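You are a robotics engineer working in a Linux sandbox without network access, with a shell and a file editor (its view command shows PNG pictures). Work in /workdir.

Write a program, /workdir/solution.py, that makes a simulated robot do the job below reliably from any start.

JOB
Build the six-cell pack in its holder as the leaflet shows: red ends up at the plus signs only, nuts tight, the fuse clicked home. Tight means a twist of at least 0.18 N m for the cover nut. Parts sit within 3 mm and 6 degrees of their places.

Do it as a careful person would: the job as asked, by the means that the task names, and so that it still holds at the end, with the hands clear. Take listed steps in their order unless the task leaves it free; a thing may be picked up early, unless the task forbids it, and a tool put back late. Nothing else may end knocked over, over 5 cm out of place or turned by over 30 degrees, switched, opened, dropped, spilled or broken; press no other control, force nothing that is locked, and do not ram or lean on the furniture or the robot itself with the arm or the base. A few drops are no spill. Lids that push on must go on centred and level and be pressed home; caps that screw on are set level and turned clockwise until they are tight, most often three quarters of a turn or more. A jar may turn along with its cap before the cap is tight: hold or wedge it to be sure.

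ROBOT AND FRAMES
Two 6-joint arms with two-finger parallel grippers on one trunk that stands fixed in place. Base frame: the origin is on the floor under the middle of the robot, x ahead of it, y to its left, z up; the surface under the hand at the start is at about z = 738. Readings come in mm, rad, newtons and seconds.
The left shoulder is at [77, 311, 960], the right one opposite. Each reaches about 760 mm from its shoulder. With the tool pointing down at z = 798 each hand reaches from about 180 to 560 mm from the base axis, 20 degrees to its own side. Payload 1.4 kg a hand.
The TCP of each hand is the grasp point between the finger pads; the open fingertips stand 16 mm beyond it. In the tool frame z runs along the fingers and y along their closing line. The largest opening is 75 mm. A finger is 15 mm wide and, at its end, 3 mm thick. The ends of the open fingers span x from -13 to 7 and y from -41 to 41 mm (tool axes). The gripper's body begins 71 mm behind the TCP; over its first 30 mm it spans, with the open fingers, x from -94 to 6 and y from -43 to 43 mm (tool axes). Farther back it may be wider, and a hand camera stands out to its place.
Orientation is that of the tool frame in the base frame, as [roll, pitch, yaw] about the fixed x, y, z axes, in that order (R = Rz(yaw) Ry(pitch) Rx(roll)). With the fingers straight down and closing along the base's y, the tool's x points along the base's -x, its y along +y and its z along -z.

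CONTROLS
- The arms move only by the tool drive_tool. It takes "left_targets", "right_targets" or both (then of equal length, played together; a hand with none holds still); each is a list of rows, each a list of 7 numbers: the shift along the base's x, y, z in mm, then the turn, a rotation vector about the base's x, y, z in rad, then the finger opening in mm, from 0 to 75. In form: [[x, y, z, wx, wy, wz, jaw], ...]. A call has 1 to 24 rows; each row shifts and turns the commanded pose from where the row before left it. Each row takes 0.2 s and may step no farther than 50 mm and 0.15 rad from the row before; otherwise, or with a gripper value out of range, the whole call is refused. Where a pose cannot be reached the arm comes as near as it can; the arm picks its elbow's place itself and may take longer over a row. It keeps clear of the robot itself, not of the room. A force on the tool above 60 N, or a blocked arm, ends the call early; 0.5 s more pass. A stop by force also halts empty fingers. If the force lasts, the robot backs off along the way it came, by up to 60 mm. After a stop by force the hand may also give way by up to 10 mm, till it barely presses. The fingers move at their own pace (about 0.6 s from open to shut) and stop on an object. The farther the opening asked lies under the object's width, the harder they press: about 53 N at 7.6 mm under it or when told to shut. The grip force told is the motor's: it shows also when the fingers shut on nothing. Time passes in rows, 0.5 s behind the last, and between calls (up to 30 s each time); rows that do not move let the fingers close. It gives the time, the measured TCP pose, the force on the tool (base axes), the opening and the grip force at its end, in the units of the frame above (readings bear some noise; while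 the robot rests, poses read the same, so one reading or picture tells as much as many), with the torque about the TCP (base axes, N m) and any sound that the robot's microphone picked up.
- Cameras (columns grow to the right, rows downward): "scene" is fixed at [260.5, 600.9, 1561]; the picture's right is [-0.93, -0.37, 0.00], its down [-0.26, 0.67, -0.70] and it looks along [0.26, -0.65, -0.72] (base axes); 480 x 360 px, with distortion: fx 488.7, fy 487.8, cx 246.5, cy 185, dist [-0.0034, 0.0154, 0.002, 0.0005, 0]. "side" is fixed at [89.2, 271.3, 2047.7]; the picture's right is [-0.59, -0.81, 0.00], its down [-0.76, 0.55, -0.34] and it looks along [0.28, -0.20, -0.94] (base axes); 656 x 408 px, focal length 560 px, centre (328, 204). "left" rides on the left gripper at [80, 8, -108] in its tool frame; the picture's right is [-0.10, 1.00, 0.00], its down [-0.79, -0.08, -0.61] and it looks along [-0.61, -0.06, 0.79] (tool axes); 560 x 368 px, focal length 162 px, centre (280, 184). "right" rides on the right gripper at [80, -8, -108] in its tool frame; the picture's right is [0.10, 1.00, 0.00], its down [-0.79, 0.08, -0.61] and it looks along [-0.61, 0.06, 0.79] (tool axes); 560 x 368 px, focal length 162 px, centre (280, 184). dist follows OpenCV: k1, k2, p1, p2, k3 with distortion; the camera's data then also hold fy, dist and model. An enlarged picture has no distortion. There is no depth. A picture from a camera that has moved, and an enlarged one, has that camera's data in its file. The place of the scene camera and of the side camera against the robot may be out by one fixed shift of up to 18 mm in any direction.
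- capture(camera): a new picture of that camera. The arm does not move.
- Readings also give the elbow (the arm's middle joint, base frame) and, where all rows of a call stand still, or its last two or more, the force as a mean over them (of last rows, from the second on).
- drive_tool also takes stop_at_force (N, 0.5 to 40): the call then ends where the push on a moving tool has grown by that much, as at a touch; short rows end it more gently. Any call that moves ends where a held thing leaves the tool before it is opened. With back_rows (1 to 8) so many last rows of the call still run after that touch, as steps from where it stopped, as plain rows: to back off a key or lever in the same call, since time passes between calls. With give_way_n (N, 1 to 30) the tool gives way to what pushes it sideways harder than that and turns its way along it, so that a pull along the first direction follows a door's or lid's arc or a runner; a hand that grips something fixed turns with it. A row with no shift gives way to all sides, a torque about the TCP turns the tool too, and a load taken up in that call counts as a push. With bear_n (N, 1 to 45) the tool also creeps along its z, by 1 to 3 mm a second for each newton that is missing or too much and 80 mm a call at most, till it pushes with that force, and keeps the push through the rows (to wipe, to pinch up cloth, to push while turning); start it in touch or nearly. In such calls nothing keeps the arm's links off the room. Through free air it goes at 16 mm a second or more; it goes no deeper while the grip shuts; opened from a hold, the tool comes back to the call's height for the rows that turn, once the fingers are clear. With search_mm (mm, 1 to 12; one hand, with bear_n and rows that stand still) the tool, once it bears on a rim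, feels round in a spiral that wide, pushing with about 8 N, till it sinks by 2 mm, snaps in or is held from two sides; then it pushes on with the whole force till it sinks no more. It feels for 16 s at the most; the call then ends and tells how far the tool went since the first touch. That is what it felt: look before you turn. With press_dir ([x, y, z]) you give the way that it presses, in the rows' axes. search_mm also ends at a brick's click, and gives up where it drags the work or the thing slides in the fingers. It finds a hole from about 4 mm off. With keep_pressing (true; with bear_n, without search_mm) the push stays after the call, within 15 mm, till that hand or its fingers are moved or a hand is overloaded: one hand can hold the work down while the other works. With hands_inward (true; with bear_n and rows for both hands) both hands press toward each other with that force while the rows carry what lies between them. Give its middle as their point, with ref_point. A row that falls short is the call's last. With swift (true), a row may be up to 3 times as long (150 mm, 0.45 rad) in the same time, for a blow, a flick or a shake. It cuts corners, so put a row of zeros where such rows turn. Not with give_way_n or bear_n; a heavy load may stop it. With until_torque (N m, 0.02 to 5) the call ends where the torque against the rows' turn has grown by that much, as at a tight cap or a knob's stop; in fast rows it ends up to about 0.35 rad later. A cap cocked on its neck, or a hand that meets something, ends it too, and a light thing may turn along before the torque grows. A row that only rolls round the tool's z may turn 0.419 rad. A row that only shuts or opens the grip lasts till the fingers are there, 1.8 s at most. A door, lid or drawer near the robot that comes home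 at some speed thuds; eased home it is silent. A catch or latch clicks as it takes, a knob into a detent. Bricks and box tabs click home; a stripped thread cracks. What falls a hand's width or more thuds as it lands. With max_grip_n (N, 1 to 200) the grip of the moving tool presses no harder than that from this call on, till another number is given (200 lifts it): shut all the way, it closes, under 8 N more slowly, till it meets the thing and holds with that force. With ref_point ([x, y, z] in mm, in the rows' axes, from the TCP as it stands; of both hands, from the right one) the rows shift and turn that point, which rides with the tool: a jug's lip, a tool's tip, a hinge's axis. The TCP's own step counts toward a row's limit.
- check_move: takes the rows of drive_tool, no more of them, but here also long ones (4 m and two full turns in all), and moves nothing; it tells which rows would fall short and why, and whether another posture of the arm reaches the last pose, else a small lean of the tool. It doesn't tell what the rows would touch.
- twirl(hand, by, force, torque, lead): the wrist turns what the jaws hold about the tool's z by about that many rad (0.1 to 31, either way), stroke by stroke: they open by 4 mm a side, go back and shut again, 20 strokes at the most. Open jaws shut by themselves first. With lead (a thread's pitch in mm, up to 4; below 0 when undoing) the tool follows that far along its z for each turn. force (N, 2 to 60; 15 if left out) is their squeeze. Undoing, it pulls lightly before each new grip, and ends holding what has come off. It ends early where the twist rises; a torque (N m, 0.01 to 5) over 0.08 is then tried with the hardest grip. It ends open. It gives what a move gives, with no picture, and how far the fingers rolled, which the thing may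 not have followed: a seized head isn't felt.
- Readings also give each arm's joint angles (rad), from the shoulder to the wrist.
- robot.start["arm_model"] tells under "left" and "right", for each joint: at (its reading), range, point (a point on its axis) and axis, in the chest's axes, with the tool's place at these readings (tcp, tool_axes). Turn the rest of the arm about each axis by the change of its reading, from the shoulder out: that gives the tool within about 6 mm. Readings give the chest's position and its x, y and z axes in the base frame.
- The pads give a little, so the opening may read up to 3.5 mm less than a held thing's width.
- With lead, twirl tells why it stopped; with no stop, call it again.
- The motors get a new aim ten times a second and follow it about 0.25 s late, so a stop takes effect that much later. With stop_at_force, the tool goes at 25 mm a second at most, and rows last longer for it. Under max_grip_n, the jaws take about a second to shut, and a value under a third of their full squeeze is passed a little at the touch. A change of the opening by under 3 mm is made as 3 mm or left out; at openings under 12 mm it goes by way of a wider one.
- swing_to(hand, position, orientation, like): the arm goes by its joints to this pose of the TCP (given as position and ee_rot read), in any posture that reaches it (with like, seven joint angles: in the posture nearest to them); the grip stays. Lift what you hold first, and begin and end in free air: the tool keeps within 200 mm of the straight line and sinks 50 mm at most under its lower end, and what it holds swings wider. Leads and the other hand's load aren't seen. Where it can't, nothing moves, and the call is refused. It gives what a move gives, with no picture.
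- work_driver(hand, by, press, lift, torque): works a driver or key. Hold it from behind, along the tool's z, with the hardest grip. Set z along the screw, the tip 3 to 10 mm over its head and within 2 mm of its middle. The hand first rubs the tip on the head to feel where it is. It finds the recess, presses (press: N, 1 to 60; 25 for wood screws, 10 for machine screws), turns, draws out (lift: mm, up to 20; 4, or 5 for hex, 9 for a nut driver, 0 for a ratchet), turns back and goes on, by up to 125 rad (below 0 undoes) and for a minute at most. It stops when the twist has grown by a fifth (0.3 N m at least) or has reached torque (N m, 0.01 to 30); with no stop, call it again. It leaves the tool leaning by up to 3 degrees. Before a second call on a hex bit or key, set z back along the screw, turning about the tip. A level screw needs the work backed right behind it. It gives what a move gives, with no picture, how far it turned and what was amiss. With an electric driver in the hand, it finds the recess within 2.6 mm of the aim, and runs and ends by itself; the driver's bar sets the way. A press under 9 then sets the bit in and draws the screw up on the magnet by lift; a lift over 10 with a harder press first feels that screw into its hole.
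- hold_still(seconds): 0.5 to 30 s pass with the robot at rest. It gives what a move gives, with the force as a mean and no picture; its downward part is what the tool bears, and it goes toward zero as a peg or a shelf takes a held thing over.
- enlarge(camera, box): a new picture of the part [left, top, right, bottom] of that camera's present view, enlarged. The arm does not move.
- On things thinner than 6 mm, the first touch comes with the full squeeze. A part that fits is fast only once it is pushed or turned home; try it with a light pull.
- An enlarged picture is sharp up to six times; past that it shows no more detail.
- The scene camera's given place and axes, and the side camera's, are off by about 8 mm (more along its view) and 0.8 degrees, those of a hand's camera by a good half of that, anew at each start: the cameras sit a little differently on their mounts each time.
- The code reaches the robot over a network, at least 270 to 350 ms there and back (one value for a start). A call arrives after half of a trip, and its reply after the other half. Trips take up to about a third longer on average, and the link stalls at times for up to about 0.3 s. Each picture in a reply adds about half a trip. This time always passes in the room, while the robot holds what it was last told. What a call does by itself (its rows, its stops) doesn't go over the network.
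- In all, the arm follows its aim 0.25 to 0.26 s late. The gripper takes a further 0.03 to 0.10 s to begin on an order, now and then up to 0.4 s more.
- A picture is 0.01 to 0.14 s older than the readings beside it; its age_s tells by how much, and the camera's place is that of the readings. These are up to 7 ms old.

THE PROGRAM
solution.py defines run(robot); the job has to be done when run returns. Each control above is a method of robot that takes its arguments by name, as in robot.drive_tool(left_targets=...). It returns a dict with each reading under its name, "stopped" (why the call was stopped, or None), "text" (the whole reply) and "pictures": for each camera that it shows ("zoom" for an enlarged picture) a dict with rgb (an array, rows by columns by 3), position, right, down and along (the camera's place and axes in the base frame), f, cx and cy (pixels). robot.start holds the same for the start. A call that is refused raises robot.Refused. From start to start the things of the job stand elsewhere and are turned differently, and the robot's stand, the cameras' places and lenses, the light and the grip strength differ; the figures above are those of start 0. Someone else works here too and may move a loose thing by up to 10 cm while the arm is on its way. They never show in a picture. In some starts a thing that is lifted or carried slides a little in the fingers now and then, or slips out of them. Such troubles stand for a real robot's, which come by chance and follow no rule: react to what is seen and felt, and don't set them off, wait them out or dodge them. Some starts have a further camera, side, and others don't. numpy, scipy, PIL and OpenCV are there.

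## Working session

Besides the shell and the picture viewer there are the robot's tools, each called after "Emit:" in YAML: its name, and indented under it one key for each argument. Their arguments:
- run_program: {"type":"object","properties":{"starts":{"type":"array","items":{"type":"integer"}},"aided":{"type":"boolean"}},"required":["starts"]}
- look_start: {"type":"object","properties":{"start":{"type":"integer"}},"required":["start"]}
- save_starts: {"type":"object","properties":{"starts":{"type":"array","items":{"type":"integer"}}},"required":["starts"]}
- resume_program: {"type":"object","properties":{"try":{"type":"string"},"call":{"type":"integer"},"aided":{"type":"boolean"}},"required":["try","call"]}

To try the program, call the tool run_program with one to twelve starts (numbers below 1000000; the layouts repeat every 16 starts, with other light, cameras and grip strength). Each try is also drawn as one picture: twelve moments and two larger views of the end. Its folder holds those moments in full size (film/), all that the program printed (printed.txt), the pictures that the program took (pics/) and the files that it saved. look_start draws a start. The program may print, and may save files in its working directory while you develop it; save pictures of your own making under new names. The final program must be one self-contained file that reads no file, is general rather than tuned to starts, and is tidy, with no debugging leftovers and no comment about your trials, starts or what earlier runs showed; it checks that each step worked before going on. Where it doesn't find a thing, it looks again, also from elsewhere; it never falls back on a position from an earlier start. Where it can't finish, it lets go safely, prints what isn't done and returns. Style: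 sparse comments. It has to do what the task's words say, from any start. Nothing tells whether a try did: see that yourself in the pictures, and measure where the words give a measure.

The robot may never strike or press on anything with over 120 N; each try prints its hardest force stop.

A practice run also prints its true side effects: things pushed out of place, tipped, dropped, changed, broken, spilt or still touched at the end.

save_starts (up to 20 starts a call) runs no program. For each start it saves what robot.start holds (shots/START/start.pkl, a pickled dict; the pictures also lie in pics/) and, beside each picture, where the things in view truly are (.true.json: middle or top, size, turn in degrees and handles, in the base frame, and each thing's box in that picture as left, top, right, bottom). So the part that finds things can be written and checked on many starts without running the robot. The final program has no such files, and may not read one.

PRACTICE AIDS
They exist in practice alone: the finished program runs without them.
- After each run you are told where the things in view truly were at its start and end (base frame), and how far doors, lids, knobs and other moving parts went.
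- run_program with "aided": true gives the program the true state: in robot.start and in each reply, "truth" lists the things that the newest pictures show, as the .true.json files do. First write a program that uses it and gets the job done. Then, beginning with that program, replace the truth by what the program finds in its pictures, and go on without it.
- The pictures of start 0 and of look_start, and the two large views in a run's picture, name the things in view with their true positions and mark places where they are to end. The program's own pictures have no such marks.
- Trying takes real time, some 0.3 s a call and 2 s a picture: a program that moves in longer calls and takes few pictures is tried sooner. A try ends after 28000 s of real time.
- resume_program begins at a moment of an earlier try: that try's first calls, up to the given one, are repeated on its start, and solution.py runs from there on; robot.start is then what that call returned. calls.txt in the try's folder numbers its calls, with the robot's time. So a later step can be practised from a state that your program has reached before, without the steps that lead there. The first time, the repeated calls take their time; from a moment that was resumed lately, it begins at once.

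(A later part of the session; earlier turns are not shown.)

```bash
cd /workdir && ls src dev && wc -l src/*.py
```

```text
dev:
__pycache__
arm0.py
armerr.py
bias.py
body.py
build.py
cal0.py
cal1.py
cal2.py
det.py
ed.py
feas.py
fitboard.py
fitcase.py
fitcover.py
fitfing.py
fitnut.py
fitparts.py
fric.py
g.py
hyst.py
kin.py
kin0.py
layouts.py
lg.py
lib.py
m.py
mont.py
nuts.py
plan.py
plot.py
see.py
spy.py
steps.py
tile.py
tr.py
tri0.py

src:
a_geom.py
b_vision.py
c_shapes.py
d_arm.py
e_plan.py
f_scene.py
g_bench.py
h_job.py
  132 src/a_geom.py
  327 src/b_vision.py
   64 src/c_shapes.py
  202 src/d_arm.py
  191 src/e_plan.py
  141 src/f_scene.py
  236 src/g_bench.py
  289 src/h_job.py
 1582 total
```

```bash
cd /workdir && cat src/a_geom.py src/b_vision.py src/c_shapes.py
```

```text
"""Builds the six-cell pack: cells, contact board, cover, nuts, fuse."""
import collections
import contextlib
import functools
import itertools
import operator
import re

import cv2
import numpy as np
from scipy.optimize import least_squares
from scipy.spatial import ConvexHull
from scipy.spatial.transform import Rotation

# ---------------------------------------------------------------- geometry

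EX, EY, EZ = np.eye(3)
inv, norm = np.linalg.inv, np.linalg.norm
rad = np.radians
FIRST = operator.itemgetter(0)


def unit(v):
    return v / np.maximum(norm(v, axis=-1, keepdims=True), 1e-9)


def rot(v):
    return Rotation.from_rotvec(v).as_matrix()


def rotvec(R):
    return Rotation.from_matrix(R[:3, :3]).as_rotvec()


def pose(p=(0, 0, 0), R=np.eye(3)):
    T = np.eye(4)
    T[:3, :3], T[:3, 3] = R, p
    return T


def flat(p, yaw=0.0):
    return pose(p, rot(EZ * yaw))


def apply(T, X):
    return np.asarray(X, float) @ T[:3, :3].T + T[:3, 3]


def twist(v):
    return pose(v[:3], rot(v[3:]))


def untwist(T):
    return np.r_[T[:3, 3], rotvec(T)]


def shifted(T, d):
    return pose(T[:3, 3] + d, T[:3, :3])


def turned(T, v, about):
    return pose(about + rot(v) @ (T[:3, 3] - about), rot(v) @ T[:3, :3])


def between(a, b):
    """The shortest rotation vector that takes direction a to direction b."""
    c = np.cross(a, b)
    return unit(c) * np.arctan2(norm(c), a @ b)


def wrap(a, period=2 * np.pi):
    return (a + period / 2) % period - period / 2


def heading(v):
    return np.arctan2(v[1], v[0])


def tool(p, yaw, tilt):
    """Fingers closing level, leaning by tilt toward the heading yaw."""
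    return pose(p, rot(EZ * yaw) @ rot(-EY * tilt) @ np.diag([-1.0, 1.0, -1.0]))


# -------------------------------------------------------------- kinematics

SIDE = {"left": 1.0, "right": -1.0}
Q_LOW = np.array([-2.58, -1.535, 0.55, -1.535, 0.035, -2.059])
Q_HIGH = np.array([3.01, 2.059, 3.054, 1.535, 3.106, 2.059])
FLANGE = pose((-44, 0, -166.3), np.diag([-1.0, 1.0, -1.0]))


def links(hand, q):
    s, a = SIDE[hand], q - np.pi / 2
    steps = [((60, 300 * s, 960), -s * q[0] * EZ), ((20, 0, 0), q[1] * EY), ((0, 0, 264), a[2] * EY),
             ((245, 0, 60), a[3] * EY), ((0, 0, -74), s * a[4] * EX), ((0, 0, 0), s * q[5] * EZ)]
    turns = rot([v for _, v in steps])
    frames = [pose(p, R) for (p, _), R in zip(steps, turns)] + [FLANGE]
    return list(itertools.accumulate(frames, np.matmul))


def forward(hand, q):
    return links(hand, q)[-1]


def levers(hand, q):
    """Takes a force and torque at the tool (N, N m) to the torques in the joints."""
    frames, s = np.array(links(hand, q)), SIDE[hand]
    axes = np.einsum("nij,nj->ni", frames[:6, :3, :3], (-s * EZ, EY, EY, EY, s * EX, s * EZ))
    return np.c_[np.cross(axes, frames[6, :3, 3] - frames[:6, :3, 3]) / 1000, axes]


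def joints(hand, T):
    s, fore = SIDE[hand], np.hypot(245, 60)
    wrist = T[:3, 3] - 166.3 * T[:3, 2] - 44 * T[:3, 0] - (60, 300 * s, 960)
    azimuth = heading(wrist)
    wrist, x, z = np.array([wrist, T[:3, 0], T[:3, 2]]) @ rot(EZ * azimuth)
    pitch, lean = np.arctan2(-z[0], -z[2]), np.arcsin(np.clip(z[1], -1, 1))
    out, up = wrist[0] + 74 * np.sin(pitch) - 20, wrist[2] + 74 * np.cos(pitch)
    span = np.hypot(out, up)
    if not 60 < span < 264 + fore:
        return None
    shoulder = np.arctan2(out, up) - np.arccos((264**2 + span**2 - fore**2) / (2 * 264 * span))
    elbow = np.pi - np.arccos((264**2 + fore**2 - span**2) / (2 * 264 * fore)) + np.arctan2(60, 245)
    x = x @ rot(EY * pitch) @ rot(EX * lean)
    return np.array([-s * azimuth, shoulder, elbow, pitch - shoulder - elbow + np.pi,
                     np.pi / 2 + s * lean, s * heading(-x)])


def leeway(hand, T):
    """How far (rad) the tightest joint is from its end at this pose."""
    q = joints(hand, T)
    return -1.0 if q is None else min((q - Q_LOW).min(), (Q_HIGH - q).min())


# ------------------------------------------------- shapes and model fitting

PAINT = {
    "table": (125, 125, 128), "wood": (205, 160, 122), "block": (170, 138, 88), "white": (228, 228, 228),
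    "case": (74, 74, 77), "hole": (22, 22, 22), "red": (200, 52, 50), "yellow": (235, 205, 85),
    "teal": (45, 125, 140), "green": (45, 125, 75), "orange": (245, 140, 50), "brass": (150, 120, 40),
    "lid": (68, 70, 75), "glass": (125, 140, 148), "finger": (38, 38, 38), "metal": (np.nan,) * 3,
}


def tone(rgb):
    return np.log(np.asarray(rgb, np.float32) + 14.0)


class Solid:
    """A convex piece: its bounding planes, and points along the edges that are worth looking for."""

    def __init__(self, corners, paint, lines=(), step=1.5):
        self.corners = np.array(corners, float)
        planes = ConvexHull(self.corners).equations
        planes = planes[np.unique(planes.round(5), axis=0, return_index=True)[1]]
        self.normals, self.offsets = planes[:, :3], -planes[:, 3]
        self.middle = self.corners.mean(0)
        self.radius = norm(self.corners - self.middle, axis=1).max()
        self.paint = np.array(PAINT[paint], float)
        self.points, self.tangents, self.barrel = np.zeros((0, 3)), np.zeros((0, 3)), None
        for a, b in lines:
            a, b = np.array(a, float), np.array(b, float)
            n = max(2, int(round(norm(b - a) / step)))
            self.add(a + np.outer((np.arange(n) + 0.5) / n, b - a), np.tile(unit(b - a), (n, 1)))

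    def add(self, points, tangents):
        self.points, self.tangents = np.vstack([self.points, points]), np.vstack([self.tangents, tangents])

    def edges(self, eye):
        if self.barrel is None:
            return self.points, self.tangents
        x, y, r, heights = self.barrel
        to_eye = eye[:2] - (x, y)
        spread = np.arccos(min(1.0, r / max(norm(to_eye), 1e-6)))
        sides = [np.c_[np.tile((x + r * np.cos(a), y + r * np.sin(a)), (len(heights), 1)), heights]
                 for a in (heading(to_eye) - spread, heading(to_eye) + spread)]
        return np.vstack([self.points, *sides]), np.vstack([self.tangents, np.tile(EZ, (2 * len(heights), 1))])


def box(middle, size, paint, step=1.5, quiet=False):
    signs = np.array(list(itertools.product((-1, 1), repeat=3)))
    corners = np.array(middle) + signs * np.array(size) / 2
    thin = int(np.argmin(size))
    lines = [(corners[i], corners[j]) for i, j in itertools.combinations(range(8), 2)
             if (signs[i] != signs[j]).sum() == 1
             and (size[thin] > 0.3 or signs[i, thin] == signs[j, thin] == np.sign(middle[thin]))]
    return Solid(corners, paint, () if quiet else lines, step)


def drum(x, y, r, z0, z1, paint, step=1.5, rims=(0, 1), sides=True):
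    a = np.arange(24) * np.pi / 12
    solid = Solid([(x + r * np.cos(t), y + r * np.sin(t), z) for t in a for z in (z0, z1)], paint)
    a = np.linspace(0, 2 * np.pi, max(12, int(round(2 * np.pi * r / step))), endpoint=False)
    for z in np.array((z0, z1))[list(rims)]:
        solid.add(np.c_[x + r * np.cos(a), y + r * np.sin(a), 0 * a + z], np.c_[-np.sin(a), np.cos(a), 0 * a])
    if sides:
        n = max(2, int(round((z1 - z0) / step)))
        solid.barrel = (x, y, r, z0 + (z1 - z0) * (np.arange(n) + 0.5) / n)
    return solid


def spot(x, y, r, z, paint, step=1.2):
    return drum(x, y, r, z - 0.05, z + 0.05, paint, step, rims=(1,), sides=False)


def corners_of(shape):
    return np.vstack([s.corners for s in shape])


def cast(shape, T, eye, rays, grow=0.0):
    """Distance to the first hit along each unit ray, and the colour expected there."""
    eye, rays = apply(inv(T), eye), rays @ T[:3, :3]
    depth, colour = np.full(len(rays), np.inf), np.tile(np.array(PAINT["table"], float), (len(rays), 1))
    middles, radii = np.array([s.middle for s in shape]) - eye, np.array([s.radius for s in shape]) + 2 * abs(grow)
    passing = (middles @ rays.T) ** 2 > ((middles**2).sum(1) - radii**2)[:, None]
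    for i in np.flatnonzero(passing.any(1)):
        s, near = shape[i], np.flatnonzero(passing[i])
        slope = rays[near] @ s.normals.T
        t = (s.offsets + grow - s.normals @ eye) / np.where(abs(slope) < 1e-9, 1e-9, slope)
        enter = np.where(slope < 0, t, -np.inf)
        first = enter.max(1)
        hit = (first < np.where(slope >= 0, t, np.inf).min(1)) & (first > 0) & (first < depth[near])
        upward = s.normals[enter[hit].argmax(1)] @ T[2, :3]
        depth[near[hit]] = first[hit]
        colour[near[hit]] = np.outer(0.58 + 0.42 * np.clip(upward, -0.3, 1), s.paint)
    return depth, colour


def camera_pose(picture):
    U, _, V = np.linalg.svd(np.c_[picture["right"], picture["down"], picture["along"]])
    return pose(picture["position"], U @ V)


class View:
    """One picture, with the true pose of its camera."""

    def __init__(self, picture, T):
        self.picture, self.rgb, self.T = picture, picture["rgb"], T
        self.f = np.full(2, float(picture["f"]))
        self.centre = np.array([picture["cx"], picture["cy"]]) - 0.5
        self.size = np.array(self.rgb.shape[1::-1])

    def smooth(self):
        return cv2.GaussianBlur(self.rgb.astype(np.float32), (0, 0), 0.7)

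    def shades(self):
        """Each pixel's colour against that of the grey table."""
        shades = tone(self.smooth)
        return shades - np.median(shades[::8, ::8], axis=(0, 1))

    def project(self, X):
        c = apply(inv(self.T), X)
        return self.centre + self.f * c[..., :2] / np.maximum(c[..., 2:], 1.0)

    def rays(self, uv):
        xy = (np.asarray(uv, float) - self.centre) / self.f
        return unit(np.concatenate([xy, np.ones_like(xy[..., :1])], -1)) @ self.T[:3, :3].T

    def on_level(self, uv, z):
        d = self.rays(uv)
        return self.T[:3, 3] + d * (z - self.T[2, 3]) / np.minimum(d[..., 2:], -1e-3)

    def inside(self, uv, border=3):
        return ((uv >= border) & (uv < self.size - 1 - border)).all(-1)

    def sample(self, image, uv):
        uv = uv.astype(np.float32)
        return cv2.remap(image, uv[..., 0], uv[..., 1], cv2.INTER_LINEAR, borderMode=cv2.BORDER_REPLICATE)


def shape_edges(shape, eye):
    return map(np.vstack, zip(*(s.edges(eye) for s in shape)))


class Outline:
    """The edges of a shape that a view should show, each with the change of colour across it.

    Faint edges may or may not show, as the light falls.
    """

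    def __init__(self, view, shape, T, others=(), border=3):
        eye = view.T[:3, 3]
        points, tangents = shape_edges(shape, apply(inv(T), eye))
        X = apply(T, points)
        uv, reach = view.project(X), norm(X - eye, axis=1)
        along = view.project(X + 0.1 * tangents @ T[:3, :3].T) - uv
        keep = np.flatnonzero(view.inside(uv, border) & (norm(along, axis=1) > 0.025 * view.f[0] / reach))
        for body, at, grow in [(shape, T, -0.12), *others]:
            keep = keep[cast(body, at, eye, unit(X[keep] - eye), grow)[0] > reach[keep] - 0.3]
        cells = (uv[keep] * np.median(reach) / (1.2 * view.f)).round() @ (1, 1e4)
        keep = keep[np.sort(np.unique(cells, return_index=True)[1])]
        normal = unit(along[keep]) @ [[0, 1], [-1, 0]]
        rays = view.rays(np.vstack([uv[keep] + 1.3 * normal, uv[keep] - 1.3 * normal]))
        depth, colour = cast(shape, T, eye, rays)
        for body, at, _ in others:
            d, c = cast(body, at, eye, rays)
            behind = (d < depth) & (d > np.tile(reach[keep], 2))
            depth[behind], colour[behind] = d[behind], c[behind]
        change = np.subtract(*np.split(tone(colour), 2))
        self.faint = norm(change, axis=1) < 0.25
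        self.change = np.nan_to_num(unit(change)) * ~self.faint[:, None]
        self.index, self.points, self.uv, self.normal = keep, points[keep], uv[keep], normal

    def match(self, change, some=slice(None)):
        """How well each measured change of colour (edges by anything by 3) suits its edge, 0 to 1."""
        size = norm(change, axis=-1)
        agree = np.einsum("n...c,nc->n...", change, self.change[some]) / (size + 1e-6)
        agree[~self.change[some].any(1)] = 0.75
        return size / (size + 0.12) * np.clip(0.25 + 0.85 * agree, 0, 1)

    def candidates(self, view, span):
        """Offsets along the normals at which the picture has an edge, and their worth."""
        steps = np.arange(-span - 2, span + 2.1, 0.5)
        line = self.uv[:, None] + steps[:, None] * self.normal[:, None]
        side = (self.normal @ [[0, 1], [-1, 0]])[:, None]
        profile = sum(view.sample(view.smooth, line + k * side) for k in (-1.2, 0, 1.2)) / 3
        slope = norm(profile[:, 2:] - profile[:, :-2], axis=-1)
        before, here, after = slope[:, 1:-3], slope[:, 2:-2], slope[:, 3:-1]
        shades = tone(profile)
        worth = self.match(shades[:, 6:] - shades[:, :-6]) * ((here >= before) & (here > after))
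        bend = np.minimum(before - 2 * here + after, -1e-6)
        return steps[3:-3] + 0.25 * np.clip((before - after) / bend, -1, 1), np.where(worth > 0.25, worth, 0)


def pixel_slopes(view, T, points):
    """How each point's pixel moves when the body is shifted and turned in its own axes."""
    M = inv(view.T) @ T
    c = apply(M, points)
    J = np.zeros((len(c), 2, 3))
    J[:, 0, 0], J[:, 1, 1] = view.f[0] / c[:, 2], view.f[1] / c[:, 2]
    J[:, :, 2] = -view.f * c[:, :2] / c[:, 2:] ** 2
    J = J @ M[:3, :3]
    return np.concatenate([J, np.cross(points[:, None], J)], axis=2)


def carried(cov, T, frame):
    """Covariance of a body's pose (own axes) that rides on a frame whose pose has covariance cov."""
    M = inv(T) @ frame
    A = np.kron(np.eye(2), M[:3, :3])
    A[:3, 3:] = np.cross(M[:3, 3], M[:3, :3].T).T
    return A @ cov @ A.T


def spread(shift, turn, T=np.eye(4), frame=np.eye(4)):
    """The same for a frame that is unsure by shift (mm) and turn (deg)."""
    return carried(np.diag(np.r_[np.ones(3) * shift, np.ones(3) * rad(turn)] ** 2), T, frame)


def blend(estimates):
    """The likeliest pose, given several (pose, covariance) estimates of it."""
    origin = estimates[0][0]
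    weights = [inv(cov) for _, cov in estimates]
    pulls = [W @ untwist(inv(origin) @ T) for W, (T, _) in zip(weights, estimates)]
    return origin @ twist(np.linalg.solve(sum(weights), sum(pulls)))


class Fit:
    """score: the share of the expected edges that were found. info: what they tell about the pose."""

    def __init__(self, T, count=0, expected=0, info=np.zeros((6, 6))):
        self.T, self.count, self.expected, self.info = T, count, expected, info
        self.score = count / max(1, expected)
        self.good = self.score > 0.5 and count > 25

    def cov(self, prior=1e4 * np.eye(6)):
        return inv(self.info + inv(prior))


def refine(views, shape, T, cov, others=(), spans=(8, 4, 2.5), prior=None):
    """Pulls a pose onto the edges in the views."""
    prior, stiffness = T if prior is None else prior, inv(cov)
    for span in spans:
        seen = []
        for view in views:
            outline = Outline(view, shape, T, others)
            if len(outline.uv):
                J = np.einsum("nk,nkj->nj", outline.normal, pixel_slopes(view, T, outline.points))
                seen.append((J, outline.faint[:, None], *outline.candidates(view, span)))
        if not seen:
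            return Fit(T)
        J, faint, offsets, worth = map(np.vstack, zip(*seen))
        worth = worth * np.where(faint, 0.7 * (span < 6), 1)
        rows, step, drift = np.arange(len(J)), np.zeros(6), untwist(inv(prior) @ T)
        for width in np.geomspace(0.6 * span, max(0.6, 0.15 * span), 8):
            miss = offsets - (J @ step)[:, None]
            weight = worth / (1 + (miss / width) ** 2) ** 2
            best = weight.argmax(1)
            miss, weight = miss[rows, best], weight[rows, best] / max(3.0, width**2)
            info = J.T @ (J * weight[:, None])
            step += np.linalg.solve(info + stiffness, J.T @ (weight * miss) - stiffness @ (drift + step))
        T = T @ twist(step)
    found = ((abs(miss) < 1.0) & (worth[rows, best] > 0.3))[~faint[:, 0]]
    return Fit(T, int(found.sum()), len(found), info)


def nudged(view, T, point, shift, cov):
    """The likeliest pose that moves the pixel of one of the body's points by shift."""
    goal = view.project(apply(T, point)) + shift
    for _ in range(3):
        J = pixel_slopes(view, T, point[None])[0]
        T = T @ twist(cov @ J.T @ np.linalg.solve(J @ cov @ J.T + np.eye(2), goal - view.project(apply(T, point))))
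    return T


def edge_maps(rgb, scale):
    """For each pixel: the change of colour along x and along y, and the direction of its edge (doubled)."""
    shades = cv2.GaussianBlur(tone(rgb), (0, 0), 0.75 * scale)
    gx, gy = (cv2.Sobel(shades, cv2.CV_32F, *d) * np.float32(0.3 * scale) for d in ((1, 0), (0, 1)))
    xx, xy, yy = (np.einsum("ijc,ijc->ij", a, b)[..., None] for a, b in ((gx, gx), (gx, gy), (gy, gy)))
    size = np.sqrt(xx + yy + 1e-9)
    return np.dstack([gx, gy, (xx - yy) / size, 2 * xy / size]) / (size + 0.12)


def slide(view, shape, guesses, reach, others, keep):
    """Slides each guess across the picture by up to reach (px); gives the best as (guess, point on it, shift)."""
    cell = int(reach / 16) + 1
    reach = cell * (int(reach / cell) + 1)
    outlines = [(T, o) for T in guesses if (~(o := Outline(view, shape, T, others)).faint).sum() >= 12]
    if not outlines:
        return []
    uv = np.vstack([o.uv for _, o in outlines]).round().astype(int)
    low, size = uv.min(0), np.ptp(uv, axis=0) + 2 * reach + 1
    maps = edge_maps(cv2.getRectSubPix(view.rgb, size, low - reach + (size - 1) / 2), max(1.5, cell))
    shifts, results = np.dstack(np.meshgrid(*[np.arange(-reach, reach + 1, cell)] * 2)).reshape(-1, 2), []
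    for T, outline in outlines:
        some = np.flatnonzero(~outline.faint)
        some = some[np.unique(np.linspace(0, len(some) - 1, 200).astype(int))]
        (nx, ny), change = outline.normal[some].T[..., None], outline.change[some]
        weights = np.float32(np.hstack([nx * change, ny * change, nx**2 - ny**2, 2 * nx * ny])) / len(some) ** 0.8
        score = sum(maps[y:y + 2 * reach + 1:cell, x:x + 2 * reach + 1:cell] @ w
                    for (x, y), w in zip(outline.uv[some].round().astype(int) - low, weights)).ravel()
        for _ in range(min(keep, 3)):
            k = score.argmax()
            results.append((score[k], T, outline.points.mean(0), shifts[k]))
            score[norm(shifts - shifts[k], axis=1) < 2 + 2 * cell] = -1
    return [result[1:] for result in sorted(results, key=FIRST, reverse=True)[:keep]]


def locate(view, shape, guesses, cov, slack, others=(), keep=3):
    """The best fit among the guesses, which may be off by slack (mm)."""
    reach = slack * view.f[0] / max(40.0, apply(inv(view.T), guesses[0][:3, 3])[2])
    fits = [refine([view], shape, nudged(view, *result, cov), cov, others, (max(6.0, reach / 6), 5, 2.5), result[0])
            for result in slide(view, shape, guesses, reach, others, keep)]
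    return max(fits, key=lambda f: f.score * np.sqrt(f.count), default=Fit(guesses[0]))


def agreement(view, shape, T, others):
    """The share of a shape's image that has the hue it should have."""
    uv, eye = view.project(apply(T, corners_of(shape))), view.T[:3, 3]
    uv = np.dstack(np.meshgrid(*np.linspace(uv.min(0), uv.max(0), 30).T)).reshape(-1, 2)
    depth, colour = cast(shape, T, eye, view.rays(uv))
    shown = np.isfinite(depth + colour[:, 0]) & view.inside(uv)
    for body, at, grow in others:
        shown &= cast(body, at, eye, view.rays(uv), grow)[0] > depth
    wanted, seen = (c[shown] - c[shown].mean(1, keepdims=True) for c in (tone(colour), view.sample(view.shades, uv[None])[0]))
    alike = (norm(unit(seen) - unit(wanted), axis=1) < 0.7) & (norm(seen, axis=1) > 0.2 * norm(wanted, axis=1))
    return np.where(norm(wanted, axis=1) > 0.2, alike, norm(seen, axis=1) < 0.3).sum() / max(1, shown.sum())


# ---------------------------------------------------------------- the things
# Holder and case: origin on the plate under the case's middle, x toward the yellow plug, signs at -y.

PLATE, DECK, PITCH, POST, POST_TOP = 8.6, 30.3, 24.5, 46.0, 95.2
CELL_R, CELL_H, CELL_SEAT = 10.5, 70.0, 4.0
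BOARD_W, BOARD_H, COVER_H, SOCKET_H, NUT_H = 49.0, 6.0, 54.3, 12.0, 12.0
BOTH = (-1, 1)

HOLDER = [box((0, 0, -PLATE / 2), (159.2, 109.7, PLATE), "wood", 2.5)]
HOLDER += [drum(71 * s, 46.3 * t, 3.5, 0, 1.5, "metal", rims=(1,), sides=False) for s in BOTH for t in BOTH]
HOLDER += [box((0, 33.6 * s, 4.6), (121, 4, 9.2), "white", 2.5) for s in BOTH]
HOLDER += [box((58.5 * s, 0, 4.6), (4, 63.2, 9.2), "white", 2.5) for s in BOTH]

CASE = [box((0, 0, DECK / 2), (109.3, 59.7, DECK), "case", 2), box((59.2, 0, 22), (9, 15.6, 8.2), "yellow")]
CASE += [drum(POST * s, 0, 2.35, DECK, POST_TOP, "metal", 2, rims=(1,)) for s in BOTH]
CASE += [spot(i * PITCH, s * PITCH / 2, 11.77, DECK, "hole", 2) for i in (-1, 0, 1) for s in BOTH]
CASE += [box((i * PITCH, -29.85, 20.1), (16.1, 0.1, 14.2), "red" if i else "white") for i in (-1, 0, 1)]
CASE += [box((s * PITCH, -29.85, 20.1), size, "white") for s in BOTH for size in ((10.5, 0.2, 2.7), (2.7, 0.2, 10.5))]
CASE += [box((0, -29.85, 20.1), (10.4, 0.2, 2.5), "hole")]

PLUS_CELL = [drum(0, 0, CELL_R, 0, 58.2, "teal"), drum(0, 0, CELL_R, 58.2, 68.3, "red", rims=()),
             drum(0, 0, 9.75, 68.3, 69.8, "red", 1, rims=(1,), sides=False), spot(0, 0, 8.05, 69.8, "white", 1),
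             drum(0, 0, 4.0, 69.8, 70.4, "metal", 1, rims=(1,), sides=False)]
MINUS_CELL = [drum(0, 0, CELL_R, 0.5, 11.8, "red"), drum(0, 0, CELL_R, 11.8, 69, "teal", rims=()),
              drum(0, 0, 9.75, 69, 70, "teal", 1, rims=(1,), sides=False), spot(0, 0, 8.03, 70, "metal", 0.7)]

BOARD = [box((0, 0, BOARD_H / 2), (102, BOARD_W, BOARD_H), "white"), box((0, 0, 6.75), (77.9, 46.8, 1.5), "green")]
BOARD += [box((i * PITCH, 0, 7.75), (6.9, 31.9, 0.5), "metal") for i in (-1, 0, 1)]
BOARD += [box((12.3 * s, 12 * t, 8.2), (6, 6, 0.1), "case") for s in BOTH for t in BOTH]
BOARD += [drum(POST * s, 0, 4.7, BOARD_H, 8.1, "brass", 1, sides=False) for s in BOTH]
BOARD += [spot(POST * s, 0, 2.8, 8.1, "metal", 1) for s in BOTH]
BOARD += [box((45, 15.45 * s, 7), (11, 15.9, 2), "yellow") for s in BOTH]

COVER = [box((0, 0, 25.9), (110.2, 58, 51.8), "glass", 2), box((0, 0, 53.05), (110.2, 58, 2.5), "lid"),
         box((0, 0, COVER_H + SOCKET_H / 2), (32.7, 10.5, SOCKET_H), "lid", 1)]
COVER += [spot(POST * s, 0, 3.05, COVER_H, "metal", 0.8) for s in BOTH]

NUT = [drum(0, 0, 8.45, 0, 1, "red", 0.8, rims=(0,), sides=False), drum(0, 0, 9, 1, 10.6, "red", 0.8, rims=()),
       drum(0, 0, 8, 10.6, NUT_H, "red", 0.8, rims=(1,), sides=False), spot(0, 0, 2.8, NUT_H, "hole", 0.7)]

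FUSE = [box((0, 0, 10.1), (29, 9, 20.2), "orange", 1)] + [box((7.9 * s, 0, -5.75), (7.6, 1, 11.5), "metal", 1) for s in BOTH]

CELL_BLOCK = [box((0, 0, 13), (223.5, 51.8, 26), "block", 3)] + [spot(36 * i - 90, 0, 12, 26, "brass", 2) for i in range(6)]
FUSE_BLOCK = [box((0, 0, 3.4), (56, 45.7, 6.8), "block"), box((0, 0, 12.6), (36.7, 14.3, 11.7), "block")]


@functools.cache
def fingers(opening):
    """Both fingers in the tool frame."""
    shape = []
    for s in BOTH:
        def at(x, out, z):
            return x, s * (opening / 2 + 0.0236 * (16 - z) + out), z

        tip, heel, bend, back = at(5.5, 0, 16), at(-5.5, 0, 16), at(-21, 0, 0), at(-52.5, 0, -45)
        outer, knee, root = at(5.5, 3, 16), at(6, 6.8, -10.8), at(7, 24.7, -62)
        shape.append(Solid([tip, heel, bend, back, outer, knee, at(-5.5, 3, 16), at(-21, 4.2, 0), at(-52.5, 5.7, -45),
                            at(6.7, 0, -45), at(6.7, 6.8, -45)], "finger",
                           [(tip, heel), (heel, bend), (bend, back), (outer, knee), (tip, outer)], 0.6))
        shape.append(Solid([knee, root, at(6, 0, -10.8), at(7, 0, -62), at(-60, 0, -62), at(-60, 24.7, -62)], "finger",
                           [(knee, root)]))
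    return shape
```

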